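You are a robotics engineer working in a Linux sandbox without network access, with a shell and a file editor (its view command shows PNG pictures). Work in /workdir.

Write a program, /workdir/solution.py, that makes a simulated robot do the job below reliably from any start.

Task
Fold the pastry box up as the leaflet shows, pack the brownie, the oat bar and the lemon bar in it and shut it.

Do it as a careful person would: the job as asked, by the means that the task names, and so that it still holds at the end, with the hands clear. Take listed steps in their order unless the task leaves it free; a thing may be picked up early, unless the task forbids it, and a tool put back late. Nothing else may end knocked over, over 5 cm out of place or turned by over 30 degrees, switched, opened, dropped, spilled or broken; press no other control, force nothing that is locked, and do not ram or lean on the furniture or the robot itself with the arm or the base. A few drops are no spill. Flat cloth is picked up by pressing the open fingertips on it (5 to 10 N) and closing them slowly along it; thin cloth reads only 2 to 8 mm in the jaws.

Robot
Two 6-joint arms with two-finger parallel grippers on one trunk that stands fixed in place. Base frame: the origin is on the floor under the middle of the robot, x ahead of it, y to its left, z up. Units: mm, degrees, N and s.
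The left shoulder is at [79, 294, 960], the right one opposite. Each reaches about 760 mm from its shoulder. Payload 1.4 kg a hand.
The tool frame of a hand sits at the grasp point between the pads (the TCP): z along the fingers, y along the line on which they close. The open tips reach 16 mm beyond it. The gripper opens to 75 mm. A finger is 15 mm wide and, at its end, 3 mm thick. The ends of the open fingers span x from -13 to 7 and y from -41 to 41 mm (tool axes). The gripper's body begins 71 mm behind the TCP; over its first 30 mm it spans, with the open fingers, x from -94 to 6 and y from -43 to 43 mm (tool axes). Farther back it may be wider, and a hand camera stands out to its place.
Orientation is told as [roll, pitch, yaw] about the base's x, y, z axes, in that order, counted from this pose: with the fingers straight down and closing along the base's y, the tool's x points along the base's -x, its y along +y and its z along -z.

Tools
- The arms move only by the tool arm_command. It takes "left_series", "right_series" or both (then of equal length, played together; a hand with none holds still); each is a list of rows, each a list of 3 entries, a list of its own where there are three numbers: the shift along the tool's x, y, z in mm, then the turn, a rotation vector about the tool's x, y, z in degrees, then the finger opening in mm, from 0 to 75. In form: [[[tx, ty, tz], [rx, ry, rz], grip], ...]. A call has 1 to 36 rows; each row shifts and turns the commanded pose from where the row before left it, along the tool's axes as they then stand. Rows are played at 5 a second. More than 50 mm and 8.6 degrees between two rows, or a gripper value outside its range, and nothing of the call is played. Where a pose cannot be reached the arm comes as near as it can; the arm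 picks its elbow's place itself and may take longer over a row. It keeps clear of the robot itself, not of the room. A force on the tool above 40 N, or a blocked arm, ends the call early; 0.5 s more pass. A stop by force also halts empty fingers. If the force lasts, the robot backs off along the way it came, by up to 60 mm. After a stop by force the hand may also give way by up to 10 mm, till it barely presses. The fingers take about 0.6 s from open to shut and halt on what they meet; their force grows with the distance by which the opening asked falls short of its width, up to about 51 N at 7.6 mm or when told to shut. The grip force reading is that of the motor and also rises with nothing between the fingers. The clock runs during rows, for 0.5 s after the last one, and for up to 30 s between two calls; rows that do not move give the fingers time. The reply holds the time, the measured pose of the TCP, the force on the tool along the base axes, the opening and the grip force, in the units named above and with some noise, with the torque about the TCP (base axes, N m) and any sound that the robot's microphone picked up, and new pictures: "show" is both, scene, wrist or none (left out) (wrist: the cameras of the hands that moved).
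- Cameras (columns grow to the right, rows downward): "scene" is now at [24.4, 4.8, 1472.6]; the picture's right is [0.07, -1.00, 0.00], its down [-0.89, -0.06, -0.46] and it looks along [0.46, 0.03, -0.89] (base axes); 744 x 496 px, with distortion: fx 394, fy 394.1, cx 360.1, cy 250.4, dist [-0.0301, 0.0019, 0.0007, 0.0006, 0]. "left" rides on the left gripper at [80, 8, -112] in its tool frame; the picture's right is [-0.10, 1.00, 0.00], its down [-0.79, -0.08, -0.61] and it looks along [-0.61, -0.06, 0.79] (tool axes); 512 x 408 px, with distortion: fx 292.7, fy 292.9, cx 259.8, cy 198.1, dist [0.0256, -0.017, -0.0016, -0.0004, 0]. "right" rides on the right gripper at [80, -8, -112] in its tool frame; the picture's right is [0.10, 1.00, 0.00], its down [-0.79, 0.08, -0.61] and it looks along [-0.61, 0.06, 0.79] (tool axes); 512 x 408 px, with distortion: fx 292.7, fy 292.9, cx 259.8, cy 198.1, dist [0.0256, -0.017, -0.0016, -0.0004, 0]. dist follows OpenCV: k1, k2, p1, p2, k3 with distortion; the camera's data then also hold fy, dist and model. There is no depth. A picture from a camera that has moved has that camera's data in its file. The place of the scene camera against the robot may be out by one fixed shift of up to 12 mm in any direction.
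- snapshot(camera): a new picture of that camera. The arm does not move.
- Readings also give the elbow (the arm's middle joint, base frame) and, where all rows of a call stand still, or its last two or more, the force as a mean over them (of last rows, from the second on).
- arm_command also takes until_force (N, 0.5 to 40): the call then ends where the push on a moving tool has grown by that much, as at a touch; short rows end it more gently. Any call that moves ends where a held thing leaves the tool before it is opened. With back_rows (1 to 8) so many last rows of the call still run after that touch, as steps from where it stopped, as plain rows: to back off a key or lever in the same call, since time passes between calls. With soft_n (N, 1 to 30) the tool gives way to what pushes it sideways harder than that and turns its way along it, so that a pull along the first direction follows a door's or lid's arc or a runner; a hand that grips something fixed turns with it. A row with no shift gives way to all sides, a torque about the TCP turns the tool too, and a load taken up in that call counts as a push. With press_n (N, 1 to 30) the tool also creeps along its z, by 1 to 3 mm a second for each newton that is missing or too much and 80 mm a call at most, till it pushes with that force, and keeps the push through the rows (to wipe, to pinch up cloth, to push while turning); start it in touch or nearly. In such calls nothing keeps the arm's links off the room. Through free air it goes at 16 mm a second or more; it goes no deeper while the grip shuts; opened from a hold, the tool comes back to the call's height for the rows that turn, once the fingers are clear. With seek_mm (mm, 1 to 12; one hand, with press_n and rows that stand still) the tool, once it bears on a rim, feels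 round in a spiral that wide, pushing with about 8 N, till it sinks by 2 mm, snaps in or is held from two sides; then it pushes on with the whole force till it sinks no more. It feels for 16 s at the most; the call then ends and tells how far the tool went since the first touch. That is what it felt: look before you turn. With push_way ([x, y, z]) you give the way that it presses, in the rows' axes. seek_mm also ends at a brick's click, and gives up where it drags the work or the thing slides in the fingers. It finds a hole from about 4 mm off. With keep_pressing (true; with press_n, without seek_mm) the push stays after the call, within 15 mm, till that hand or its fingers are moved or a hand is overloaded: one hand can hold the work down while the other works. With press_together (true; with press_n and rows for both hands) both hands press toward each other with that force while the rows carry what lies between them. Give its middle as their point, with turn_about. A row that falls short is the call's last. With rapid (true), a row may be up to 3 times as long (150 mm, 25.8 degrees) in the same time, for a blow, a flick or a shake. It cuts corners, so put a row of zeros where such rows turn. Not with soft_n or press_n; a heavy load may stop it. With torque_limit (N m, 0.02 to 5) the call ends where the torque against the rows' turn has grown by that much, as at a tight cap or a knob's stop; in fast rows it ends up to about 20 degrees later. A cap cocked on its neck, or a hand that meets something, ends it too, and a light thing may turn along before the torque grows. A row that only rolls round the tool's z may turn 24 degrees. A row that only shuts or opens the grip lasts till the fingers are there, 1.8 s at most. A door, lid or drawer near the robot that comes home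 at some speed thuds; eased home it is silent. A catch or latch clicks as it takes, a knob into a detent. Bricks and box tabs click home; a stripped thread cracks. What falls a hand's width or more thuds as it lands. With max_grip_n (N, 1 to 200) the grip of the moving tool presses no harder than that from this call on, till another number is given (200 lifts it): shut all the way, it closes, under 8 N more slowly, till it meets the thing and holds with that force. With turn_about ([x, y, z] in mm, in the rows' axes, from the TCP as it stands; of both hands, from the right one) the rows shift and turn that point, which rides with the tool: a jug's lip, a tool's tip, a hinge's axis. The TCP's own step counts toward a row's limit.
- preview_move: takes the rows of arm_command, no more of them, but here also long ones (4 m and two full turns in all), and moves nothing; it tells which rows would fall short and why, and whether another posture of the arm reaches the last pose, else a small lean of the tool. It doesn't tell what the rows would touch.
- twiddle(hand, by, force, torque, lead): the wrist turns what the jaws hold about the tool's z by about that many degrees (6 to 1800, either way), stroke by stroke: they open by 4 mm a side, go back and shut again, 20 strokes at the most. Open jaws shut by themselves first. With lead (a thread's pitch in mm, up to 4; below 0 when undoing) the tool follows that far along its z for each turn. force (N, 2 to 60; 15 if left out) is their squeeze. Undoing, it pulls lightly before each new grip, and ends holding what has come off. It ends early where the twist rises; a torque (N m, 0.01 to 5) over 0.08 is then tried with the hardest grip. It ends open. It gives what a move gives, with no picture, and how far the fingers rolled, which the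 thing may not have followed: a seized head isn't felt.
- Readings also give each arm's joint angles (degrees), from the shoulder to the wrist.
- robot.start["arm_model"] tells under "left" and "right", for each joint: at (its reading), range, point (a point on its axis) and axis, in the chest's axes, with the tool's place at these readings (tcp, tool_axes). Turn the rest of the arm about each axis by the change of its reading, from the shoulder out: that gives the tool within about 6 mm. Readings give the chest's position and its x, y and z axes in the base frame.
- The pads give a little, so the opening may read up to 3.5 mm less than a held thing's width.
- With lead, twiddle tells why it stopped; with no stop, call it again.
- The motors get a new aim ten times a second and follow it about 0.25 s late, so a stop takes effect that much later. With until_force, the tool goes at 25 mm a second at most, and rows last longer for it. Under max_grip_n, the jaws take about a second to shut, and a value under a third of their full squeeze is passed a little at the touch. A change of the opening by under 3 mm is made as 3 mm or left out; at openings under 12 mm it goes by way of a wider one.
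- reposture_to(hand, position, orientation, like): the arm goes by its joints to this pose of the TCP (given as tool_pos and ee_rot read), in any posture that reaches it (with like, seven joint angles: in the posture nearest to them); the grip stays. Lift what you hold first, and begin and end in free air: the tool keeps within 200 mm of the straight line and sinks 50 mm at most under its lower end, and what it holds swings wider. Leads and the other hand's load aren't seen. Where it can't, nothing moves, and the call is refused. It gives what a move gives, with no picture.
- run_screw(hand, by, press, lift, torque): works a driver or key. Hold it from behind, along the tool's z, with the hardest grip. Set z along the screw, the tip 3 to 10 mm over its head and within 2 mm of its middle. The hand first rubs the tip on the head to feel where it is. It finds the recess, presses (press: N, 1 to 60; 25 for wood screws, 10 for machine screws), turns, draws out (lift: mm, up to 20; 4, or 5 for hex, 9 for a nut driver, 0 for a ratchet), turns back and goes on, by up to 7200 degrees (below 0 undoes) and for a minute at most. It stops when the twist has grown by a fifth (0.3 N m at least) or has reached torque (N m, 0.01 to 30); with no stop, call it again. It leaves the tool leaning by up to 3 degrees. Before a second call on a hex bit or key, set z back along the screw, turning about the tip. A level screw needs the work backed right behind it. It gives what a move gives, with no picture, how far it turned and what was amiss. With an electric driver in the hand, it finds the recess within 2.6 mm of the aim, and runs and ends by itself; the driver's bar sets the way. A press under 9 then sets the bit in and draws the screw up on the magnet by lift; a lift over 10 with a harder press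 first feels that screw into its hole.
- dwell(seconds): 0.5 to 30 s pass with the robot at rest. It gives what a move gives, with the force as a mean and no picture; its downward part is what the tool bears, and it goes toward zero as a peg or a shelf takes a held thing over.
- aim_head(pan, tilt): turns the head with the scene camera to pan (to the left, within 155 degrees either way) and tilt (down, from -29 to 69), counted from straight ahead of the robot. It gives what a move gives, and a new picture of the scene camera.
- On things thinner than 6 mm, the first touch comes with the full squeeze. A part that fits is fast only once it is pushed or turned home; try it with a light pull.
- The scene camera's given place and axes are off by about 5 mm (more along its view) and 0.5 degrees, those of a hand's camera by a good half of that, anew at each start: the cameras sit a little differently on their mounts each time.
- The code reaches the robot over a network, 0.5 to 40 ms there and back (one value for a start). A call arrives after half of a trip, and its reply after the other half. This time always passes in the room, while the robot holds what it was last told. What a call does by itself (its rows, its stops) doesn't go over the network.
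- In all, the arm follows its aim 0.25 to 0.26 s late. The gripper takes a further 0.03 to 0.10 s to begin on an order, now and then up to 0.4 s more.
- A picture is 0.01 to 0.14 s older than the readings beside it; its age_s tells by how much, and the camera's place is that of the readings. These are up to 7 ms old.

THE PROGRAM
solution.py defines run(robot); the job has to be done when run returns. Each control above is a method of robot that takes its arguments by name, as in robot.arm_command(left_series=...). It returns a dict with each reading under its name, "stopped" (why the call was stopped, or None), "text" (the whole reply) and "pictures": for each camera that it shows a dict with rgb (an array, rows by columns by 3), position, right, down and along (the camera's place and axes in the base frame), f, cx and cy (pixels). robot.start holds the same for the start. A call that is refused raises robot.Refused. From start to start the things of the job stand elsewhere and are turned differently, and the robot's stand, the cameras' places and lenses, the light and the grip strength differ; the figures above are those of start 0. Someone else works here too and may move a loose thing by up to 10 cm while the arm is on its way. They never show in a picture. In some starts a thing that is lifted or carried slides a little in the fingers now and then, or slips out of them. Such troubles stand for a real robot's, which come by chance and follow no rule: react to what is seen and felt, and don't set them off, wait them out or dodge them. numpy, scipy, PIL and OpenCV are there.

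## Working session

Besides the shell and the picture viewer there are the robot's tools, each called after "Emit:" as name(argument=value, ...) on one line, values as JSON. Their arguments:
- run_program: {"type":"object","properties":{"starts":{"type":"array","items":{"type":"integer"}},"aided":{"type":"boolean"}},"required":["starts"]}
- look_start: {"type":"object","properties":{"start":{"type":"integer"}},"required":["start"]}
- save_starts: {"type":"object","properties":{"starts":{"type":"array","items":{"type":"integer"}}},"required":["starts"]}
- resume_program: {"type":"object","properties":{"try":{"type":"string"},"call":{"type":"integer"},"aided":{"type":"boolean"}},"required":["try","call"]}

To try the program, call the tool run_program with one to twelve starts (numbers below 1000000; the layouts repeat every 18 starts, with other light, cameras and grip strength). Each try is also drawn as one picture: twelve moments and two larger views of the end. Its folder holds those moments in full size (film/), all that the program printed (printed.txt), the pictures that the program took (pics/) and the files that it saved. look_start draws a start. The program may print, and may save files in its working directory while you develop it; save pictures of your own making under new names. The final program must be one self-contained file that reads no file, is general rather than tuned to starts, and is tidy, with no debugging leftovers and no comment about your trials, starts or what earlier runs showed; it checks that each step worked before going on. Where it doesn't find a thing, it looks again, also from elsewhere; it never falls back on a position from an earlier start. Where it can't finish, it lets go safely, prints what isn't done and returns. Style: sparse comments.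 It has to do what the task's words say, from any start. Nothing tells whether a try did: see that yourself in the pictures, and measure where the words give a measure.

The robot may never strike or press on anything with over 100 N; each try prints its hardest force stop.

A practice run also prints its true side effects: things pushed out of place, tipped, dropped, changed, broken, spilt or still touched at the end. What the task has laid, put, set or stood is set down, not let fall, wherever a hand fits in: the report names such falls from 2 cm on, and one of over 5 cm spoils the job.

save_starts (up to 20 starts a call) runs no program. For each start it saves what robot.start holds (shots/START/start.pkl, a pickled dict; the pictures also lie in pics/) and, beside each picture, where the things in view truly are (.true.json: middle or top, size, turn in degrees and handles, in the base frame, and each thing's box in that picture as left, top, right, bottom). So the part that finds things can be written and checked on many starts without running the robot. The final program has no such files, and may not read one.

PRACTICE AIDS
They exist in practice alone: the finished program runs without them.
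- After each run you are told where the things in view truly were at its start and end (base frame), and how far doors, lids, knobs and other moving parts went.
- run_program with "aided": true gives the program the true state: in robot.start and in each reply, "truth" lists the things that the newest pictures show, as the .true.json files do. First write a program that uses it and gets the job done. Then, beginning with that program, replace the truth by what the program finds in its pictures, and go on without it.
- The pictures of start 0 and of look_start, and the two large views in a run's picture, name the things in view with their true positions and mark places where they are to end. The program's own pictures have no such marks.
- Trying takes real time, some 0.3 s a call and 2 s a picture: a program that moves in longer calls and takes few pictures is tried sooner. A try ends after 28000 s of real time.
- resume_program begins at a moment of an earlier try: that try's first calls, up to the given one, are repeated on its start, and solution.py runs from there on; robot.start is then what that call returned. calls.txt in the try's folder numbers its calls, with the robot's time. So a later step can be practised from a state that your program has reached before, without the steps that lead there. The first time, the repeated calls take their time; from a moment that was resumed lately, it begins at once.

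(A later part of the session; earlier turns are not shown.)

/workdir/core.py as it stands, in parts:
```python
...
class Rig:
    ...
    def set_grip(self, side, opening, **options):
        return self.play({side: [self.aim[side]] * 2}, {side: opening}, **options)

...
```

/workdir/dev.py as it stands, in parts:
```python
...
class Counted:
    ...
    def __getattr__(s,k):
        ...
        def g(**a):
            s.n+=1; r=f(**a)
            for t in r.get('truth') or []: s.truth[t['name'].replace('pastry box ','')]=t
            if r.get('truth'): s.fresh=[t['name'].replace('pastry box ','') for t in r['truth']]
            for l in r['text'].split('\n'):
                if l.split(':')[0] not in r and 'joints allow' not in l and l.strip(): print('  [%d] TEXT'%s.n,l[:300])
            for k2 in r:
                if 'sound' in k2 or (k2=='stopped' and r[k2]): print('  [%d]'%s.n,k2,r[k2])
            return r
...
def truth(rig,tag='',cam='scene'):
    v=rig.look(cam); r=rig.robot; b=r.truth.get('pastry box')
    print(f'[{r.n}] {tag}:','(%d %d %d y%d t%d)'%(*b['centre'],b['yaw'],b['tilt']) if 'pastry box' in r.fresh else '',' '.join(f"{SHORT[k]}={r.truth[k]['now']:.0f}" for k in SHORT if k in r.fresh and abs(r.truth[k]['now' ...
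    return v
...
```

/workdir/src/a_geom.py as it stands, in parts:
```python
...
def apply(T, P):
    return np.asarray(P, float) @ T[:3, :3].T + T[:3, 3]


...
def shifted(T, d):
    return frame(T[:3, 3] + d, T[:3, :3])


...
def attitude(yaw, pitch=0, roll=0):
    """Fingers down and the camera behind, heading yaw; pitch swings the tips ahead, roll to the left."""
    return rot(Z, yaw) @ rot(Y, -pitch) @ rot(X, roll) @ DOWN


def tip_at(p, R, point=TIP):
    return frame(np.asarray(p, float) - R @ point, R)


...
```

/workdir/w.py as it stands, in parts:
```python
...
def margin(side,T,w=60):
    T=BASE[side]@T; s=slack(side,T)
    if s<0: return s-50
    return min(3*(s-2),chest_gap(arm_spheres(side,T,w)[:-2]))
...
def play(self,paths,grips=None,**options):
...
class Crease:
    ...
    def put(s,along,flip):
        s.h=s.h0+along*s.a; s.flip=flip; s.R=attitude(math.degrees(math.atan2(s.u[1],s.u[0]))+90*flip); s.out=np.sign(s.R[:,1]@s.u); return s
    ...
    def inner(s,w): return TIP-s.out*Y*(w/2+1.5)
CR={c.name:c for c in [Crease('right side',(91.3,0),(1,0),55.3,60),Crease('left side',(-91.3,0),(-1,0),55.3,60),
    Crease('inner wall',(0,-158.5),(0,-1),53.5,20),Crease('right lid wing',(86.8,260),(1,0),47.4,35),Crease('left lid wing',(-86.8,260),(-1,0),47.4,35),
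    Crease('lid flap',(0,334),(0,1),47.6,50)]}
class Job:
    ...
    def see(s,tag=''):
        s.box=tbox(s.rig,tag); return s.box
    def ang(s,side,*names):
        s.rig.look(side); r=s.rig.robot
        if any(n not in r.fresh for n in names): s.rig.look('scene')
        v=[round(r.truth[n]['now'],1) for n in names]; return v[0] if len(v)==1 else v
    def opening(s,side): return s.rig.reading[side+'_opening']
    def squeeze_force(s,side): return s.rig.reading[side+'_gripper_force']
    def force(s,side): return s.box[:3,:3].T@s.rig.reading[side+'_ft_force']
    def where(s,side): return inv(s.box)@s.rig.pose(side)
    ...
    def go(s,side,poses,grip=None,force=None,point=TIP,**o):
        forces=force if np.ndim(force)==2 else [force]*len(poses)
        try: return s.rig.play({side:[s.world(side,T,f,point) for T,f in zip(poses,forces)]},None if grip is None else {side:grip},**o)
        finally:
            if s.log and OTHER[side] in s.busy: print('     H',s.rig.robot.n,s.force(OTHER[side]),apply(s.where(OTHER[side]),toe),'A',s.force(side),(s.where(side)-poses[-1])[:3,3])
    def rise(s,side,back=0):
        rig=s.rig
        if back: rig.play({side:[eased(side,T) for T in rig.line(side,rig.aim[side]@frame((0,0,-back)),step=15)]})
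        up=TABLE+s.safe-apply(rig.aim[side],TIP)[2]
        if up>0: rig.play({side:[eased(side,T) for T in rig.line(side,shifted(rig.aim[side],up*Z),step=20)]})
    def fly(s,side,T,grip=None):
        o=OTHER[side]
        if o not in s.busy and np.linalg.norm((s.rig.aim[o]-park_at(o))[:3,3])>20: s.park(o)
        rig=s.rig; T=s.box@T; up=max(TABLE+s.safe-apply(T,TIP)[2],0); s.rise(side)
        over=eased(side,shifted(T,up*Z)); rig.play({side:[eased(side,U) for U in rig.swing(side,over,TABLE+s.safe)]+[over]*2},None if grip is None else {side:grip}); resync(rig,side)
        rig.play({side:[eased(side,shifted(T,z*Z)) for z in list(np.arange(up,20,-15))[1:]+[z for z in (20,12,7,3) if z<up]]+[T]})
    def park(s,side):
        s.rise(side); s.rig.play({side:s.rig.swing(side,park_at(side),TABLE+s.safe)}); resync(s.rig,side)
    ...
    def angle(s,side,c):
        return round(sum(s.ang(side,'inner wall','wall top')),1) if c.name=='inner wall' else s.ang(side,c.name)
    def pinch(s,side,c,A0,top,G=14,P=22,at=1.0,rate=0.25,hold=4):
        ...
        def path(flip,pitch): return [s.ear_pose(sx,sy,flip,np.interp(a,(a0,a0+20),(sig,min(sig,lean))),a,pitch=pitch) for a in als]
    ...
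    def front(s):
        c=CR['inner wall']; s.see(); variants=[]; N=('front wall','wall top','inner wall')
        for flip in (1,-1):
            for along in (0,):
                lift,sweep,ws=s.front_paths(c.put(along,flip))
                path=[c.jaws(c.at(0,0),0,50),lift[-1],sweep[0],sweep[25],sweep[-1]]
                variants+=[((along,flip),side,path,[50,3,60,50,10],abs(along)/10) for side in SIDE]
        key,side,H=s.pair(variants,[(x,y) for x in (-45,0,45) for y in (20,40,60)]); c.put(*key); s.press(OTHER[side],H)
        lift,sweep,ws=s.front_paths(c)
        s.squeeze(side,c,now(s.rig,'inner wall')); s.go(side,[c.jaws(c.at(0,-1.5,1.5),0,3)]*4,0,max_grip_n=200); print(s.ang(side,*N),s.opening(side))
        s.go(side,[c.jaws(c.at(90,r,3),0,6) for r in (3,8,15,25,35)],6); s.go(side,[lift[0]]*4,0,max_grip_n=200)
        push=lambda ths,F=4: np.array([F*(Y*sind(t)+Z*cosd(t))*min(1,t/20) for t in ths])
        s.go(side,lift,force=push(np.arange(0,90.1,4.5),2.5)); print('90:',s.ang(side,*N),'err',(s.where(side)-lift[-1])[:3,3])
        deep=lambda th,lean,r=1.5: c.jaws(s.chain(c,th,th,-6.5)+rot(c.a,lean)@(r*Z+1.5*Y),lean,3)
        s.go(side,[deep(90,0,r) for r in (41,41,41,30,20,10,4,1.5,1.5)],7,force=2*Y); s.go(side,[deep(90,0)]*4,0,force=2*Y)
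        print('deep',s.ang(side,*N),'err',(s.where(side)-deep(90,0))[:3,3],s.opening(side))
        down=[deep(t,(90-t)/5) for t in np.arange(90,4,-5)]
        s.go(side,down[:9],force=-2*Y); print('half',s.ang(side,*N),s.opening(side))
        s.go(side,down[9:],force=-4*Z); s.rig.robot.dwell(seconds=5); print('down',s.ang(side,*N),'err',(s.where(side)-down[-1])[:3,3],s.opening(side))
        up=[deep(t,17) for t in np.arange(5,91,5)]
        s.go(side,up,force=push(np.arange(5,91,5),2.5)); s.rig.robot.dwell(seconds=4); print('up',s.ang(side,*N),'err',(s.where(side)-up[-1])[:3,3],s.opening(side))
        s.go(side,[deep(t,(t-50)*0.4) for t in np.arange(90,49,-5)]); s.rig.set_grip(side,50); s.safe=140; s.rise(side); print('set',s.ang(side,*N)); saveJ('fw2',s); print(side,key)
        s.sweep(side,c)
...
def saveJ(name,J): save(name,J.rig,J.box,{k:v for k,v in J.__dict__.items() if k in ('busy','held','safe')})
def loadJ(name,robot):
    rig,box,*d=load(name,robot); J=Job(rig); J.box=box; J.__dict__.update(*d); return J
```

View /workdir/runs/057_start15/film.png

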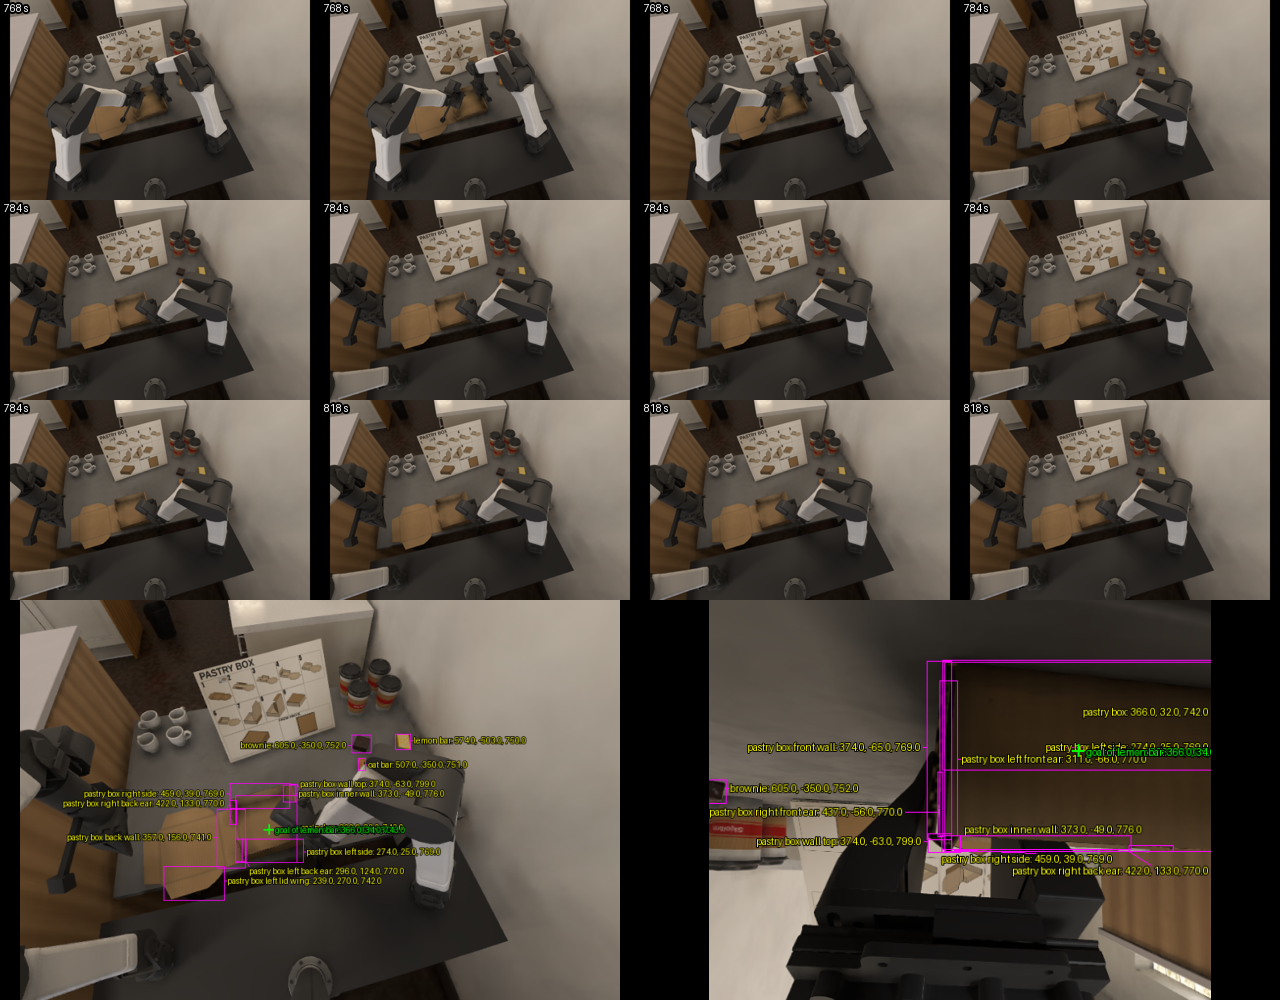

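```bash
cd /workdir && cat > solution.py <<'EOF'
import sys; sys.path.insert(0,'/workdir')
from w import *
def run(robot):
    J=loadJ('closed3',robot); c=CR['inner wall'].put(0,1); side='right'; N=('front wall','wall top','inner wall')
    def rep(t): print(t,J.ang(side,*N,'left side'),'o',J.opening(side),'g',J.squeeze_force(side),J.force('left'),apply(J.where('left'),toe))
    T=tip_at((60,-92.5,61),attitude(45,0),toe)
    J.fly('left',shifted(T,6*Z),0); rep('over'); e=(J.where('left')-shifted(T,6*Z))[:3,3]; T=shifted(T,-e*(1,1,0))
    last=[0]
    def push(F):
        J.go('left',[T]*10,force=[-f*Z for f in np.linspace(last[0],F,10)],point=toe); last[0]=F; rep(F)
    def grip(g):
        J.rig.play({side:[J.rig.aim[side]]*8},{side:0},max_grip_n=g); rep('grip %d'%g)
    try:
        push(5); grip(5); push(12); push(20); push(28); grip(8); push(34); grip(12); push(38)
    except Failed as e: print(e)
    J.go('left',[T,T,shifted(T,10*Z)]); rep('off'); J.park('left'); J.rig.set_grip(side,30); rep('open')
EOF
python3 dry.py | tail -3
```

```text
38 [90.3, 56.5, 119.0, 87.8] o 0.0 g 10 [0. 0. 0.] [ 58.1 -63.5  16.9]
off [90.3, 56.5, 119.0, 87.8] o 0.0 g 10 [0. 0. 0.] [ 60.  -92.5  71. ]
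open [90.3, 56.5, 119.0, 87.8] o 30.0 g 10 [0. 0. 0.] [-99.6 270.6 240. ]
```

Emit:
resume_program(try="057_start15", call=428, aided=true)

```text
start 15: the program ran to its end; ended at 819 s after 28 calls; force stops 0; side effects: bake box front is still touched; bake box inner is still touched; picture: runs/058_start15/film.png
truly, at the start (base frame, mm): pastry box middle [379.0, -87.0, 741.0], turned 9.0 degrees; brownie middle [605.0, -350.0, 752.0], turned 143.0 degrees; pastry box inside top [378.0, -85.0, 743.0], turned 9.0 degrees; oat bar middle [507.0, -350.0, 751.0], turned 73.0 degrees; lemon bar middle [574.0, -503.0, 750.0], turned -17.0 degrees; pastry box left back ear middle [242.0, 17.0, 741.0], turned to 0.0 degrees (shut 90.0, open 0.0); pastry box back wall middle [360.0, 36.0, 741.0], turned to -0.0 degrees (shut 90.0, open 0.0); pastry box left side middle [261.0, -104.0, 741.0], turned to -0.0 degrees (shut 90.0, open 0.0); pastry box left lid wing middle [234.0, 141.0, 741.0], turned to 0.0 degrees (shut 90.0, open 0.0); pastry box lid middle [342.0, 154.0, 741.0], turned to 0.0 degrees (shut 90.0, open 0.0); pastry box right back ear middle [478.0, 53.0, 741.0], turned to 0.0 degrees (shut 90.0, open 0.0); pastry box inner wall middle [406.0, -270.0, 741.0], turned to -0.0 degrees (shut 90.0, open 0.0); pastry box left front ear middle [279.0, -226.0, 741.0], turned to -0.0 degrees (shut 90.0, open 0.0); pastry box right side middle [496.0, -69.0, 741.0], turned to 0.0 degrees (shut 90.0, open 0.0); pastry box wall top middle [402.0, -240.0, 741.0], turned to -0.0 degrees (shut 90.0, open 0.0); pastry box front wall middle [397.0, -209.0, 741.0], turned to -0.0 degrees (shut 90.0, open 0.0)
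truly, at the end (base frame, mm): pastry box middle [366.0, 32.0, 742.0], turned 4.0 degrees; brownie middle [605.0, -350.0, 752.0], turned 143.0 degrees; pastry box inside top [366.0, 33.0, 743.0], turned 4.0 degrees; oat bar middle [507.0, -350.0, 751.0], turned 73.0 degrees; lemon bar middle [574.0, -503.0, 750.0], turned -17.0 degrees; pastry box left front ear middle [310.0, -66.0, 770.0], turned to 89.5 degrees (shut 90.0, open 0.0); pastry box inner wall middle [372.0, -49.0, 776.0], turned to 99.0 degrees (shut 90.0, open 0.0); pastry box front wall middle [373.0, -65.0, 769.0], turned to 88.3 degrees (shut 90.0, open 0.0); pastry box wall top middle [373.0, -63.0, 799.0], turned to 57.0 degrees (shut 90.0, open 0.0); pastry box left side middle [274.0, 25.0, 769.0], turned to 88.1 degrees (shut 90.0, open 0.0); pastry box right front ear middle [436.0, -57.0, 770.0], turned to 89.5 degrees (shut 90.0, open 0.0); pastry box right side middle [458.0, 39.0, 769.0], turned to 88.2 degrees (shut 90.0, open 0.0); pastry box left back ear middle [296.0, 124.0, 770.0], turned to 82.8 degrees (shut 90.0, open 0.0); pastry box right back ear middle [422.0, 133.0, 770.0], turned to 83.0 degrees (shut 90.0, open 0.0); pastry box back wall middle [357.0, 156.0, 741.0], turned to -0.0 degrees (shut 90.0, open 0.0); pastry box left lid wing middle [240.0, 270.0, 742.0], turned to 1.1 degrees (shut 90.0, open 0.0)
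truly, parts that move: pastry box left back ear turns from 90 (shut) to 0 (open) degrees: 0 at the start, 0 to 82.8 on the way, 82.8 at the end; pastry box back wall turns from 90 (shut) to 0 (open) degrees: -0 at the start, -0.1 to -0 on the way, -0 at the end; pastry box left side turns from 90 (shut) to 0 (open) degrees: -0 at the start, -0 to 88.5 on the way, 88.1 at the end; pastry box left lid wing turns from 90 (shut) to 0 (open) degrees: 0 at the start, 0 to 1.2 on the way, 1.1 at the end; pastry box lid turns from 90 (shut) to 0 (open) degrees: 0 at the start, 0 to 0.1 on the way, 0 at the end; pastry box right back ear turns from 90 (shut) to 0 (open) degrees: 0 at the start, 0 to 83 on the way, 83 at the end; pastry box inner wall turns from 90 (shut) to 0 (open) degrees: -0 at the start, -0 to 121.5 on the way, 99 at the end; pastry box left front ear turns from 90 (shut) to 0 (open) degrees: -0 at the start, -0 to 90 on the way, 89.5 at the end
   RESYNC left [0.1 3.8 5.3] [-1.3  0.2  0.3]
over [90.3, 56.3, 119.1, 87.8] o 11.7 g 2.1 [-5.1  4.8  0.1] [ 60.4 -92.4  67.8]
5 [90.3, 56.4, 119.1, 87.8] o 11.7 g 2.4 [ 4.1 -2.2  8.1] [ 59.6 -92.3  61.1]
grip 5 [90.5, 59.8, 119.6, 87.9] o 9.0 g 8.0 [ 2.1 -1.4  6. ] [ 59.3 -92.   60.7]
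12 [90.4, 60.6, 119.0, 88.0] o 9.0 g 8.0 [ 2.6 -0.2 15.3] [ 58.6 -91.8  59. ]
20 [90.4, 61.4, 118.2, 88.0] o 9.0 g 8.3 [ 1.8  0.9 22.7] [ 57.8 -90.8  56.4]
28 [90.0, 71.9, 108.2, 88.4] o 8.7 g 32.9 [ 1.8  1.2 27.3] [ 56.5 -89.4  52.4]
grip 8 [90.0, 72.0, 108.1, 88.4] o 8.7 g 32.6 [ 2.   1.  28.2] [ 56.5 -89.4  52.3]
34 [90.0, 72.2, 108.0, 88.4] o 8.7 g 32.7 [ 1.5  0.8 30.4] [ 55.5 -88.1  47.6]
grip 12 [90.0, 72.3, 107.9, 88.4] o 8.7 g 32.7 [ 1.5  1.5 29.9] [ 55.4 -88.1  47.6]
38 [90.0, 72.5, 107.7, 88.5] o 8.7 g 32.6 [-1.3  3.  33.6] [ 55.4 -87.5  46.5]
off [90.0, 72.5, 107.7, 88.5] o 8.7 g 33.3 [ 1.9 -2.1 -0.4] [ 59.7 -94.2  72.4]
open [88.3, 57.0, 99.0, 88.1] o 29.8 g 0.7 [1.4 0.2 1.6] [-98.4 270.4 241.2]
```

```bash
cd /workdir && ls runs/058_start15/pics; cat runs/058_start15/calls.txt | tail -32; ls runs/038_start15/pics | head -50; cat mont.py
```

```text
496_scene.json
496_scene.png
500_right.json
500_right.png
502_right.json
502_right.png
504_right.json
504_right.png
506_right.json
506_right.png
508_right.json
508_right.png
510_right.json
510_right.png
512_right.json
512_right.png
514_right.json
514_right.png
516_right.json
516_right.png
518_right.json
518_right.png
520_right.json
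520_right.png
524_right.json
524_right.png
425 779.6 s arm_command
426 783.4 s arm_command
427 784.3 s arm_command
428 784.3 s snapshot
429 787.9 s arm_command
430 788.6 s reposture_to
431 790.3 s arm_command
432 790.3 s snapshot
433 792.8 s arm_command
434 792.8 s snapshot
435 795.2 s arm_command
436 795.2 s snapshot
437 797.7 s arm_command
438 797.7 s snapshot
439 800.2 s arm_command
440 800.2 s snapshot
441 802.8 s arm_command
442 802.8 s snapshot
443 804.9 s arm_command
444 804.9 s snapshot
445 807.4 s arm_command
446 807.4 s snapshot
447 809.5 s arm_command
448 809.5 s snapshot
449 812.1 s arm_command
450 812.1 s snapshot
451 813.4 s arm_command
452 813.4 s snapshot
453 814.3 s arm_command
454 817.4 s arm_command
455 818.5 s arm_command
456 818.5 s snapshot
000_left.json
000_left.png
000_right.json
000_right.png
000_scene.json
000_scene.png
002_scene.json
002_scene.png
004_left.json
004_left.png
007_left.json
007_left.png
009_left.json
009_left.png
012_left.json
012_left.png
014_left.json
014_left.png
016_left.json
016_left.png
019_left.json
019_left.png
021_left.json
021_left.png
024_left.json
024_left.png
028_right.json
028_right.png
030_right.json
030_right.png
032_right.json
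032_right.png
035_right.json
035_right.png
037_right.json
037_right.png
040_right.json
040_right.png
042_right.json
042_right.png
044_right.json
044_right.png
047_right.json
047_right.png
049_scene.json
049_scene.png
import sys,cv2,numpy as np
# usage: mont.py out cols scale files...   (hand pictures are turned upright with prefix r:)
out,cols,sc=sys.argv[1],int(sys.argv[2]),float(sys.argv[3]); ims=[]
for f in sys.argv[4:]:
    r=f.startswith('r:'); f=f[2:] if r else f
    im=cv2.imread(f)
    if r: im=im[::-1,::-1].copy()
    im=cv2.resize(im,None,fx=sc,fy=sc,interpolation=cv2.INTER_CUBIC if sc>1 else cv2.INTER_AREA)
    cv2.putText(im,f.split('/')[-1][:-4],(4,14),0,0.45,(0,255,255),1); ims.append(im)
H=max(i.shape[0] for i in ims);W=max(i.shape[1] for i in ims);n=-(-len(ims)//cols)
M=np.zeros((H*n,W*cols,3),np.uint8)
for k,i in enumerate(ims): M[k//cols*H:k//cols*H+i.shape[0],k%cols*W:k%cols*W+i.shape[1]]=i
cv2.imwrite(out,M)
```

```bash
cd /workdir && P=runs/038_start15/pics; python3 mont.py v/a.png 3 0.9 $P/028_right.png $P/030_right.png $P/032_right.png $P/035_right.png $P/037_right.png $P/040_right.png $P/042_right.png $P/044_right.png runs/058_start15/pics/520_right.png
```

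```text
(no output)
```

View /workdir/v/a.png

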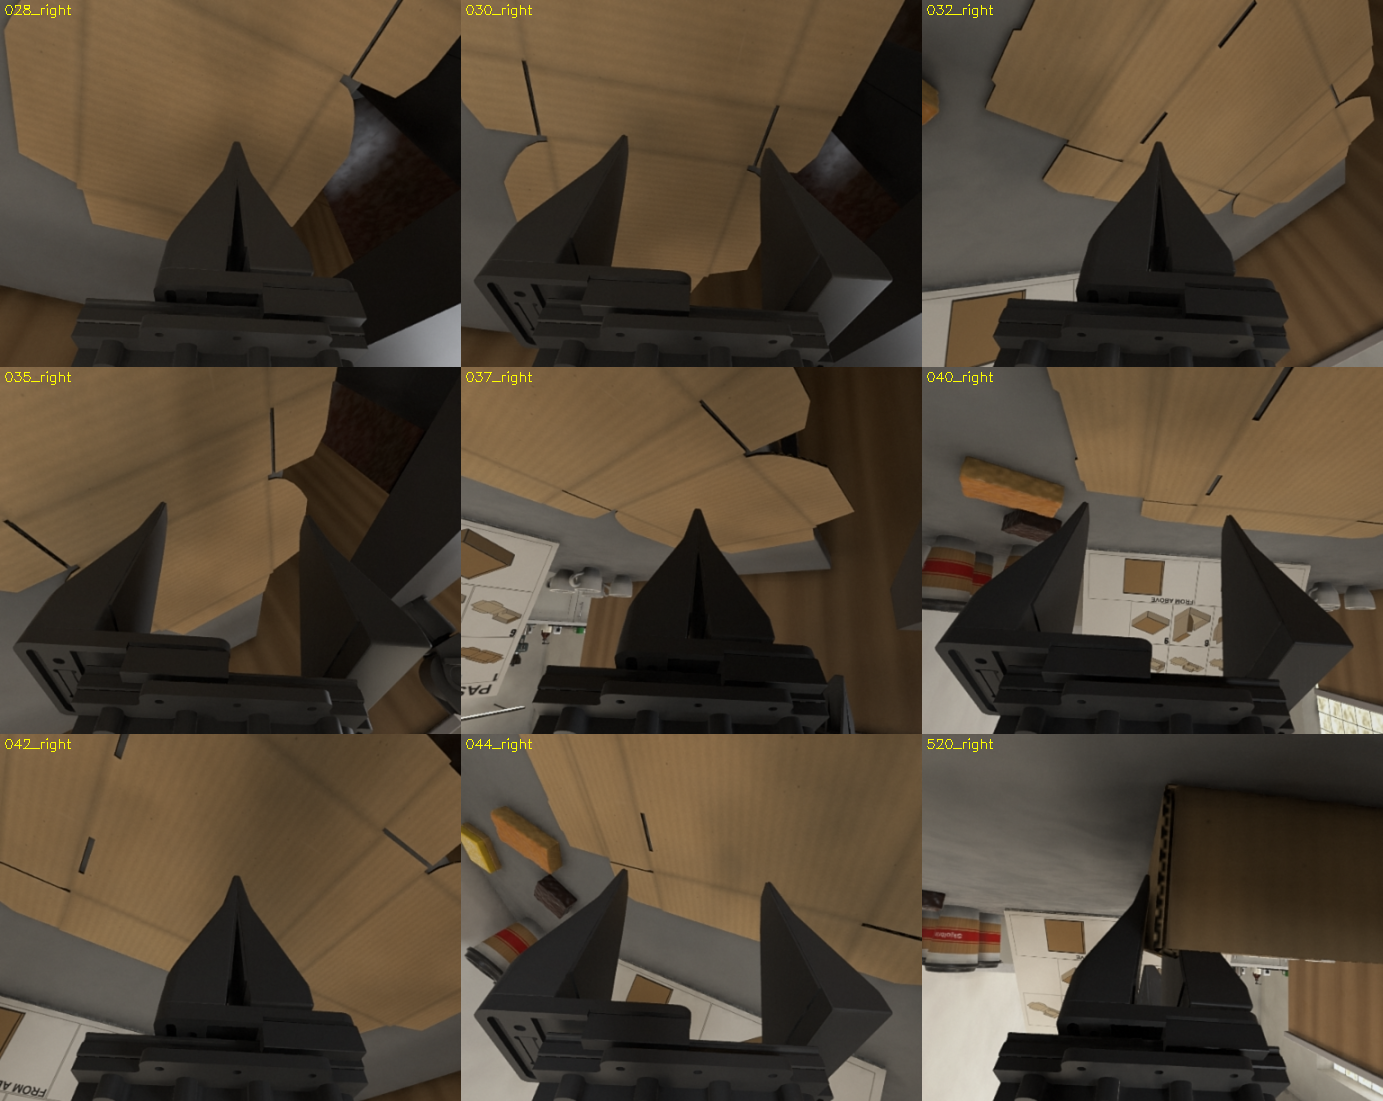

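```bash
cd /workdir && cat > solution.py <<'EOF'
import sys; sys.path.insert(0,'/workdir')
from w import *
def run(robot):
    J=loadJ('closed3',robot); c=CR['inner wall'].put(0,1); side='right'; N=('front wall','wall top','inner wall')
    def rep(t): print(t,J.ang(side,*N,'left side'),'o',J.opening(side),'g',J.squeeze_force(side),J.force('left'),apply(J.where('left'),toe))
    home=inv(J.box)@J.rig.aim[side]
    def width(w0,w1):
        ws=np.linspace(w0,w1,5); J.go(side,[shifted(home,Y*(max(w,9.5)-11.6)/2) for w in ws]+[shifted(home,Y*(max(w1,9.5)-11.6)/2)]*2,list(ws)); rep('w%d'%w1)
    width(11.6,26)
    T=tip_at((60,-93.5,61),attitude(45,0),toe)
    J.fly('left',shifted(T,6*Z),0); rep('over'); e=(J.where('left')-shifted(T,6*Z))[:3,3]; T=shifted(T,-e*(1,1,0))
    last=[0]
    def push(F):
        J.go('left',[T]*10,force=[-f*Z for f in np.linspace(last[0],F,10)],point=toe); last[0]=F; rep(F)
    try:
        push(5); push(12); push(18); push(24); push(30); J.rig.robot.dwell(seconds=6); push(20); width(26,20); width(20,16); width(16,12); width(12,4); push(28)
    except Failed as e: print(e)
    print({k:v for k,v in J.rig.reading.items() if k not in('pictures','truth','text')}.keys())
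    print(J.rig.robot.truth['inner wall'],J.rig.robot.truth['wall top'])
    J.go('left',[T,T,shifted(T,10*Z)]); rep('off'); J.park('left'); J.rig.set_grip(side,30); rep('open')
EOF
python3 dry.py | tail -3
```

```text
{'name': 'pastry box inner wall', 'centre': [375.0, -52.0, 773.0], 'handles': [[375.0, -51.0, 754.0]], 'moves': 'turns', 'axis': [-1.0, -0.07, 0.0], 'pivot': [375.0, -54.0, 800.0], 'now': 119.0, 'shut_open': [90.0, 0.0]} {'name': 'pastry box wall top', 'centre': [376.0, -57.0, 798.0], 'moves': 'turns', 'axis': [-1.0, -0.07, 0.0], 'pivot': [376.0, -60.0, 797.0], 'now': 56.5, 'shut_open': [90.0, 0.0]}
off [90.3, 56.5, 119.0, 87.8] o 4.0 g 10 [0. 0. 0.] [ 60.  -93.5  71. ]
open [90.3, 56.5, 119.0, 87.8] o 30.0 g 10 [0. 0. 0.] [-99.6 270.6 240. ]
```

Emit:
resume_program(try="057_start15", call=428, aided=true)

```text
start 15: the program ran to its end; ended at 835 s after 37 calls; force stops 0; side effects: none; picture: runs/059_start15/film.png
truly, at the start (base frame, mm): pastry box middle [379.0, -87.0, 741.0], turned 9.0 degrees; brownie middle [605.0, -350.0, 752.0], turned 143.0 degrees; pastry box inside top [378.0, -85.0, 743.0], turned 9.0 degrees; oat bar middle [507.0, -350.0, 751.0], turned 73.0 degrees; lemon bar middle [574.0, -503.0, 750.0], turned -17.0 degrees; pastry box left back ear middle [242.0, 17.0, 741.0], turned to 0.0 degrees (shut 90.0, open 0.0); pastry box back wall middle [360.0, 36.0, 741.0], turned to -0.0 degrees (shut 90.0, open 0.0); pastry box left side middle [261.0, -104.0, 741.0], turned to -0.0 degrees (shut 90.0, open 0.0); pastry box left lid wing middle [234.0, 141.0, 741.0], turned to 0.0 degrees (shut 90.0, open 0.0); pastry box lid middle [342.0, 154.0, 741.0], turned to 0.0 degrees (shut 90.0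, open 0.0); pastry box right back ear middle [478.0, 53.0, 741.0], turned to 0.0 degrees (shut 90.0, open 0.0); pastry box inner wall middle [406.0, -270.0, 741.0], turned to -0.0 degrees (shut 90.0, open 0.0); pastry box left front ear middle [279.0, -226.0, 741.0], turned to -0.0 degrees (shut 90.0, open 0.0); pastry box right side middle [496.0, -69.0, 741.0], turned to 0.0 degrees (shut 90.0, open 0.0); pastry box wall top middle [402.0, -240.0, 741.0], turned to -0.0 degrees (shut 90.0, open 0.0); pastry box front wall middle [397.0, -209.0, 741.0], turned to -0.0 degrees (shut 90.0, open 0.0)
truly, at the end (base frame, mm): pastry box middle [365.0, 34.0, 742.0], turned 4.0 degrees; brownie middle [605.0, -350.0, 752.0], turned 143.0 degrees; pastry box inside top [364.0, 36.0, 743.0], turned 4.0 degrees; oat bar middle [507.0, -350.0, 751.0], turned 73.0 degrees; lemon bar middle [574.0, -503.0, 750.0], turned -17.0 degrees; pastry box left front ear middle [309.0, -64.0, 770.0], turned to 89.6 degrees (shut 90.0, open 0.0); pastry box front wall middle [372.0, -63.0, 769.0], turned to 89.7 degrees (shut 90.0, open 0.0); pastry box inner wall middle [372.0, -56.0, 771.0], turned to 105.7 degrees (shut 90.0, open 0.0); pastry box wall top middle [372.0, -59.0, 798.0], turned to 73.2 degrees (shut 90.0, open 0.0); pastry box left side middle [273.0, 27.0, 769.0], turned to 88.5 degrees (shut 90.0, open 0.0); pastry box right side middle [457.0, 41.0, 769.0], turned to 88.5 degrees (shut 90.0, open 0.0); pastry box left back ear middle [294.0, 126.0, 770.0], turned to 82.7 degrees (shut 90.0, open 0.0); pastry box right back ear middle [420.0, 135.0, 770.0], turned to 82.9 degrees (shut 90.0, open 0.0); pastry box back wall middle [355.0, 158.0, 742.0], turned to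 -0.1 degrees (shut 90.0, open 0.0); pastry box left lid wing middle [237.0, 272.0, 742.0], turned to 1.1 degrees (shut 90.0, open 0.0); pastry box lid middle [346.0, 276.0, 741.0], turned to 0.1 degrees (shut 90.0, open 0.0)
truly, parts that move: pastry box left back ear turns from 90 (shut) to 0 (open) degrees: 0 at the start, 0 to 82.8 on the way, 82.7 at the end; pastry box back wall turns from 90 (shut) to 0 (open) degrees: -0 at the start, -0.1 to -0 on the way, -0.1 at the end; pastry box left side turns from 90 (shut) to 0 (open) degrees: -0 at the start, -0 to 88.8 on the way, 88.5 at the end; pastry box left lid wing turns from 90 (shut) to 0 (open) degrees: 0 at the start, 0 to 1.2 on the way, 1.1 at the end; pastry box lid turns from 90 (shut) to 0 (open) degrees: 0 at the start, 0 to 0.1 on the way, 0.1 at the end; pastry box right back ear turns from 90 (shut) to 0 (open) degrees: 0 at the start, 0 to 83 on the way, 82.9 at the end; pastry box inner wall turns from 90 (shut) to 0 (open) degrees: -0 at the start, -0 to 119 on the way, 105.7 at the end; pastry box left front ear turns from 90 (shut) to 0 (open) degrees: -0 at the start, -0 to 89.8 on the way, 89.6 at the end
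w26 [89.3, 48.7, 112.2, 87.6] o 24.3 g 1.2 [ 1.  -0.3  0.5] [-98.3 270.6 242.5]
   RESYNC left [1.9 1.6 5. ] [-1.   0.4  0.4]
over [89.3, 48.7, 112.3, 87.6] o 24.3 g 1.6 [ 3.4 -2.5 -0.6] [ 59.4 -93.3  65.8]
5 [89.3, 50.3, 110.9, 87.6] o 24.3 g 1.5 [-3.3  3.8  7. ] [ 59.4 -94.4  60.3]
12 [89.1, 58.5, 103.3, 87.3] o 24.3 g 1.0 [ 3.6 -2.1 13.5] [ 59.7 -93.5  58.5]
18 [89.0, 72.6, 90.2, 87.9] o 24.5 g 0.4 [ 1.5 -0.7 17.8] [ 59.3 -92.7  55.9]
24 [88.9, 83.2, 82.8, 88.7] o 24.3 g 0.1 [-0.3  0.  22.2] [ 58.7 -91.6  52.7]
30 [88.9, 83.5, 82.5, 88.7] o 24.3 g 0.3 [-1.7  2.1 26.6] [ 57.2 -91.1  50.4]
20 [88.9, 84.2, 81.4, 88.8] o 24.3 g 0.0 [-0.5  2.8 17.7] [ 58.4 -92.6  54. ]
w20 [88.9, 82.8, 83.5, 88.7] o 20.4 g 8.2 [-0.6  1.7 17.7] [ 58.5 -92.7  54.2]
  [450] stopped stopped in row 7 (right hand): the held thing left the tool; the commanded pose is now the measured one
w16 [89.6, 70.3, 104.7, 88.3] o 15.5 g 0.3 [ 1.1 -0.7 21.6] [ 58.7 -91.8  54.7]
  [453] stopped stopped in row 7 (right hand): the held thing left the tool; the commanded pose is now the measured one
w12 [89.7, 69.9, 106.8, 88.3] o 12.1 g 1.4 [ 1.2  1.1 22. ] [ 57.5 -92.   53.4]
w4 [89.9, 73.8, 106.5, 88.5] o 8.8 g 37.2 [ 1.9  0.5 22.2] [ 57.  -91.6  52.6]
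28 [89.8, 74.1, 106.1, 88.5] o 8.8 g 37.0 [-1.   1.2 27.1] [ 55.8 -90.2  48.5]
dict_keys(['stopped', 'time', 'left_tool_pos', 'left_ee_rot', 'left_ft_force', 'left_ft_torque', 'left_opening', 'left_gripper_force', 'left_joint angles', 'left_elbow', 'right_tool_pos', 'right_ee_rot', 'right_ft_force', 'right_ft_torque', 'right_opening', 'right_gripper_force', 'right_joint angles', 'right_elbow', "left joints allow a turn about the tool's z of", 'chest position', 'chest axes', 'head pan, tilt'])
{'name': 'pastry box inner wall', 'centre': [372.0, -57.0, 771.0], 'handles': [[372.0, -57.0, 752.0]], 'moves': 'turns', 'axis': [-1.0, -0.07, 0.0], 'pivot': [372.0, -57.0, 798.0], 'now': 106.1, 'shut_open': [90.0, 0.0]} {'name': 'pastry box wall top', 'centre': [372.0, -60.0, 797.0], 'moves': 'turns', 'axis': [-1.0, -0.07, 0.0], 'pivot': [372.0, -63.0, 796.0], 'now': 74.1, 'shut_open': [90.0, 0.0]}
off [89.8, 74.1, 106.1, 88.5] o 8.8 g 36.9 [-3.7  3.3 -0.8] [ 59.6 -92.2  67.7]
open [89.7, 73.2, 105.7, 88.5] o 29.8 g 0.1 [ 1.1 -0.1  0.7] [-98.2 270.7 240.3]
```

```bash
cd /workdir
python3 - <<'EOF'
s=open('dev.py').read()
s=s.replace("""                if 'sound' in k2 or (k2=='stopped' and r[k2]): print('  [%d]'%s.n,k2,r[k2])""",
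"""                if not k2.startswith(('left','right','chest','head pan','time','text','pictures','truth','stopped')) or (k2=='stopped' and r[k2]): print('  [%d]'%s.n,k2,r[k2])""")
open('dev.py','w').write(s)
s=open('solution.py').read()
s=s.replace("""    print({k:v for k,v in J.rig.reading.items() if k not in('pictures','truth','text')}.keys())
    print(J.rig.robot.truth['inner wall'],J.rig.robot.truth['wall top'])
""","")
s+="""    J.rig.robot.dwell(seconds=20); rep('wait'); J.safe=110; J.rise(side); J.busy=set(); J.park(side); J.see(); saveJ('latched',J)
    for p,yaw,pitch in (((50,-60,40),-90,0),((-50,-55,25),-90,0),((0,-30,70),-80,10)):
        T=tip_at(p,attitude(yaw,pitch)); print(margin('left',J.box@T,60)); J.fly('left',T,60); print(J.ang('left',*N))
    J.park('left')
"""
open('solution.py','w').write(s)
EOF
python3 dry.py | tail -8
```

```text
wait [90.3, 56.5, 119.0, 87.8] o 30.0 g 10 [0. 0. 0.] [-99.6 270.6 240. ]
(save) latched
34.59335142459632
[90.3, 56.5, 119.0]
89.13002924133411
[90.3, 56.5, 119.0]
119.61692619017778
[90.3, 56.5, 119.0]
```

Emit:
resume_program(try="057_start15", call=428, aided=true)

```text
start 15: the program crashed; ended at 862 s after 41 calls; force stops 0; side effects: bake box front is still touched; bake box inner is still touched; picture: runs/060_start15/film.png
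truly, at the start (base frame, mm): pastry box middle [379.0, -87.0, 741.0], turned 9.0 degrees; brownie middle [605.0, -350.0, 752.0], turned 143.0 degrees; pastry box inside top [378.0, -85.0, 743.0], turned 9.0 degrees; oat bar middle [507.0, -350.0, 751.0], turned 73.0 degrees; lemon bar middle [574.0, -503.0, 750.0], turned -17.0 degrees; pastry box left back ear middle [242.0, 17.0, 741.0], turned to 0.0 degrees (shut 90.0, open 0.0); pastry box back wall middle [360.0, 36.0, 741.0], turned to -0.0 degrees (shut 90.0, open 0.0); pastry box left side middle [261.0, -104.0, 741.0], turned to -0.0 degrees (shut 90.0, open 0.0); pastry box left lid wing middle [234.0, 141.0, 741.0], turned to 0.0 degrees (shut 90.0, open 0.0); pastry box lid middle [342.0, 154.0, 741.0], turned to 0.0 degrees (shut 90.0, open 0.0); pastry box right back ear middle [478.0, 53.0, 741.0], turned to 0.0 degrees (shut 90.0, open 0.0); pastry box inner wall middle [406.0, -270.0, 741.0], turned to -0.0 degrees (shut 90.0, open 0.0); pastry box left front ear middle [279.0, -226.0, 741.0], turned to -0.0 degrees (shut 90.0, open 0.0); pastry box right side middle [496.0, -69.0, 741.0], turned to 0.0 degrees (shut 90.0, open 0.0); pastry box wall top middle [402.0, -240.0, 741.0], turned to -0.0 degrees (shut 90.0, open 0.0); pastry box front wall middle [397.0, -209.0, 741.0], turned to -0.0 degrees (shut 90.0, open 0.0)
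truly, at the end (base frame, mm): pastry box middle [291.0, -237.0, 914.0], turned -5.0 degrees; brownie middle [605.0, -350.0, 752.0], turned 143.0 degrees; pastry box inside top [291.0, -234.0, 914.0], turned -5.0 degrees; lemon bar middle [574.0, -503.0, 750.0], turned -17.0 degrees; pastry box left front ear middle [235.0, -301.0, 993.0], turned to 89.4 degrees (shut 90.0, open 0.0); pastry box front wall middle [297.0, -310.0, 983.0], turned to 88.3 degrees (shut 90.0, open 0.0); pastry box inner wall middle [298.0, -290.0, 983.0], turned to 105.4 degrees (shut 90.0, open 0.0); pastry box wall top middle [302.0, -295.0, 1009.0], turned to 45.2 degrees (shut 90.0, open 0.0); pastry box left side middle [205.0, -216.0, 953.0], turned to 87.7 degrees (shut 90.0, open 0.0); pastry box right side middle [387.0, -232.0, 922.0], turned to 87.7 degrees (shut 90.0, open 0.0); pastry box left back ear middle [234.0, -132.0, 904.0], turned to 82.7 degrees (shut 90.0, open 0.0); pastry box right back ear middle [359.0, -143.0, 882.0], turned to 82.7 degrees (shut 90.0, open 0.0); pastry box back wall middle [291.0, -126.0, 856.0], turned to 2.1 degrees (shut 90.0, open 0.0); pastry box lid flap middle [293.0, 87.0, 762.0], turned to 0.7 degrees (shut 90.0, open 0.0); pastry box lid middle [292.0, -18.0, 808.0], turned to 2.5 degrees (shut 90.0, open 0.0); pastry box left lid wing middle [185.0, -5.0, 825.0], turned to 1.1 degrees (shut 90.0, open 0.0)
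truly, parts that move: pastry box left back ear turns from 90 (shut) to 0 (open) degrees: 0 at the start, 0 to 82.8 on the way, 82.7 at the end; pastry box back wall turns from 90 (shut) to 0 (open) degrees: -0 at the start, -1.1 to 2.9 on the way, 2.1 at the end; pastry box left side turns from 90 (shut) to 0 (open) degrees: -0 at the start, -0 to 87.9 on the way, 87.7 at the end; pastry box left lid wing turns from 90 (shut) to 0 (open) degrees: 0 at the start, 0 to 1.2 on the way, 1.1 at the end; pastry box lid turns from 90 (shut) to 0 (open) degrees: 0 at the start, 0 to 3.1 on the way, 2.5 at the end; pastry box right back ear turns from 90 (shut) to 0 (open) degrees: 0 at the start, 0 to 83 on the way, 82.7 at the end; pastry box inner wall turns from 90 (shut) to 0 (open) degrees: -0 at the start, -0 to 120.9 on the way, 105.4 at the end; pastry box left front ear turns from 90 (shut) to 0 (open) degrees: -0 at the start, -0 to 90 on the way, 89.4 at the end
 58.6 -90.5  54.7]
  [438] taken 
12 [89.4, 48.6, 112.6, 87.5] o 24.3 g 1.1 [0.4 0.6 0. ] [ 59.4 -85.1  47.8]
  [440] taken 
18 [89.4, 48.6, 112.6, 87.5] o 24.3 g 1.8 [ 2.7 -2.5 -0.9] [ 58.3 -80.6  38.9]
  [442] taken 
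24 [89.4, 48.6, 112.6, 87.5] o 24.3 g 1.4 [-0.8  0.4  0.4] [ 59.  -76.   32.8]
  [444] taken 
30 [89.4, 48.6, 112.6, 87.4] o 24.3 g 0.8 [ 2.8 -2.8  1.5] [ 57.6 -71.7  26.3]
  [447] taken 
20 [89.4, 48.6, 112.6, 87.3] o 24.3 g 1.7 [ 2.6 -2.5 -0.4] [ 60.2 -78.2  35.4]
  [449] taken 
w20 [89.9, 49.8, 117.5, 87.4] o 18.9 g 1.6 [ 2.2 -1.6 -0.2] [ 60.2 -78.2  35.4]
  [451] taken 
w16 [90.3, 51.6, 120.6, 87.5] o 14.5 g 2.4 [ 1.5 -2.4 -0.3] [ 60.1 -78.2  35.4]
  [453] taken 
w12 [90.4, 55.8, 120.5, 87.7] o 11.1 g 2.9 [ 0.5 -1.3 -0.5] [ 59.9 -78.3  35.7]
  [455] taken 
w4 [90.5, 58.6, 120.9, 87.8] o 8.3 g 40.8 [-1.4  1.8 -0.3] [ 59.7 -79.   36.5]
  [457] taken 
28 [90.5, 58.7, 120.7, 87.8] o 8.3 g 40.7 [-3.3  2.   5.1] [ 58.2 -76.1  32.1]
  [459] taken 
off [90.5, 59.0, 120.5, 87.9] o 8.3 g 40.7 [-0.4  1.5 -0.8] [ 60.9 -92.5  69.4]
  [463] taken 
open [88.8, 47.9, 108.1, 87.7] o 30.4 g 1.0 [1.6 1.  1.2] [-98.7 268.1 238.9]
  [465] taken 
wait [88.9, 47.9, 108.7, 87.7] o 30.4 g 1.0 [1.6 1.  1.2] [-98.7 268.1 238.9]
   RESYNC right [-14.8 -43.5  93.8] [-0.   0.1  0.2]
  [469] taken 
[469] : (291 -237 914 y-5 t30) Ls=88 Rs=88 LFe=89 LBe=83 RBe=83 FW=88 WT=45 IW=105 BW=2 lid=2 Lw=1 Rw=1 flap=1
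CHECKPOINT latched call 469
-149.0
   GAP -35
Traceback (most recent call last):
  File "solution.py", line 21, in run
    T=tip_at(p,attitude(yaw,pitch)); print(margin('left',J.box@T,60)); J.fly('left',T,60); print(J.ang('left',*N))
                                                                       ~~~~~^^^^^^^^^^^^^
  File "/workdir/w.py", line 114, in fly
    over=eased(side,shifted(T,up*Z)); rig.play({side:[eased(side,U) for U in rig.swing(side,over,TABLE+s.safe)]+[over]*2},None if grip is None else {side:grip}); resync(rig,side)
                                      ~~~~~~~~^^^^^^^^^^^^^^^^^^^^^^^^^^^^^^^^^^^^^^^^^^^^^^^^^^^^^^^^^^^^^^^^^^^^^^^^^^^^^^^^^^^^^^^^^^^^^^^^^^^^^^^^^^^^^^^^^^
  File "/workdir/w.py", line 37, in play
    if worst<-3: raise Failed('arms collide')
                 ^^^^^^^^^^^^^^^^^^^^^^^^^^^^
core.Failed: arms collide
```

```bash
cd /workdir
cat runs/055_start15/solution.py; cat runs/055_start15/printed.txt
```

```text
import sys; sys.path.insert(0,'/workdir')
from w import *
def run(robot):
    J=loadJ('tray',robot); c=CR['inner wall'].put(0,1); side='right'; N=('front wall','wall top','inner wall')
    J.press('left',J.spot('left',(0,60),30,0),14); J.safe=120
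    def P(yo,zo,yi,zi):
        w=math.hypot(yi-yo,zi-zo); return c.jaws(vec(0,yi,zi),-math.degrees(math.atan2(zi-zo,yi-yo)),w),w
    K=[(-146,40,-85,82),(-122,40,-61,82),(-99,46,-39,88),(-98,46,-56,60),(-98,42,-56,54),(-98,40,-57,49),(-98,36,-58,44),(-98,32,-60,38),(-98,25,-63,28),(-98,18,-70,18),(-98,14,-80,14),(-98,12,-86,12)]
    J.fly(side,*P(*K[0]))
    for a,b in zip(K,K[1:]):
        R=[P(*k) for k in np.linspace(a,b,7)[1:]]; J.go(side,[r[0] for r in R]+[R[-1][0]]*3,[r[1] for r in R],force=vec(0,1.5,-1.5))
        print(b,J.ang(side,*N,'left side','left front ear'),(J.where(side)-R[-1][0])[:3,3],'o',J.opening(side),'g',J.squeeze_force(side),J.force(side))
    saveJ('closed2',J)
  press left [-1.4  2.  20.1] (-122, 40, -61, 82) [57.1, 30.6, 69.9, 83.4, 83.8] [-0.9  0.5 -1.1] o 73.8 g 0.7 [ 0.9 -0.8 -0.1]
(-99, 46, -39, 88) [81.8, 30.6, 69.9, 82.2, 88.0] [-0.7 -2.7 -3.7] o 74.0 g 1.1 [-1.6 -1.5 -1.4]
(-98, 46, -56, 60) [87.4, 30.5, 70.8, 82.2, 89.1] [-0.7 -1.  -0.7] o 44.7 g 1.0 [-1.3 -2.3 -1.3]
(-98, 42, -56, 54) [87.8, 31.9, 75.1, 82.2, 89.2] [-0.8 -0.3  0.1] o 44.7 g 0.2 [-2.3 -1.9  2. ]
(-98, 40, -57, 49) [88.4, 33.6, 80.7, 82.2, 90.2] [-0.7 -0.5  0.4] o 41.8 g 0.6 [-2.4 -1.2  1.2]
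(-98, 36, -58, 44) [88.4, 32.6, 89.6, 82.9, 89.6] [-0.8 -0.8  0.7] o 39.1 g 2.8 [ 2.2 -1.3  2.8]
(-98, 32, -60, 38) [88.7, 33.9, 94.0, 83.6, 89.8] [-1.  -0.   1.2] o 38.4 g 1.4 [ 0.1 -2.1  3.6]
  [407] stopped stopped in row 8 (right hand): the held thing left the tool; the commanded pose is now the measured one
(-98, 25, -63, 28) [89.0, 36.4, 104.0, 84.8, 89.7] [-1.1 -0.3  2.6] o 33.3 g 2.5 [-1.1 -3.   6.4]
  [410] stopped stopped in row 9 (right hand): the held thing left the tool; the commanded pose is now the measured one
(-98, 18, -70, 18) [89.7, 45.1, 111.8, 86.6, 90.0] [-1.3 -1.   1.6] o 26.2 g 2.7 [ 2.5 -1.   4.5]
  [413] stopped stopped in row 9 (right hand): the held thing left the tool; the commanded pose is now the measured one
(-98, 14, -80, 14) [90.0, 49.8, 118.6, 87.4, 89.6] [-1.4 -0.1 -0.2] o 18.0 g 3.3 [ 3.2 -1.4  3.1]
  [416] stopped stopped in row 1 (right hand): the held thing left the tool; the commanded pose is now the measured one
  [417] stopped stopped in row 8 (right hand): the held thing left the tool; the commanded pose is now the measured one
(-98, 12, -86, 12) [90.4, 56.2, 120.5, 87.7, 90.0] [-0.7 -1.5 -0.3] o 11.2 g 5.3 [-3.8 -3.3  2.5]
CHECKPOINT closed2 call 419
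```

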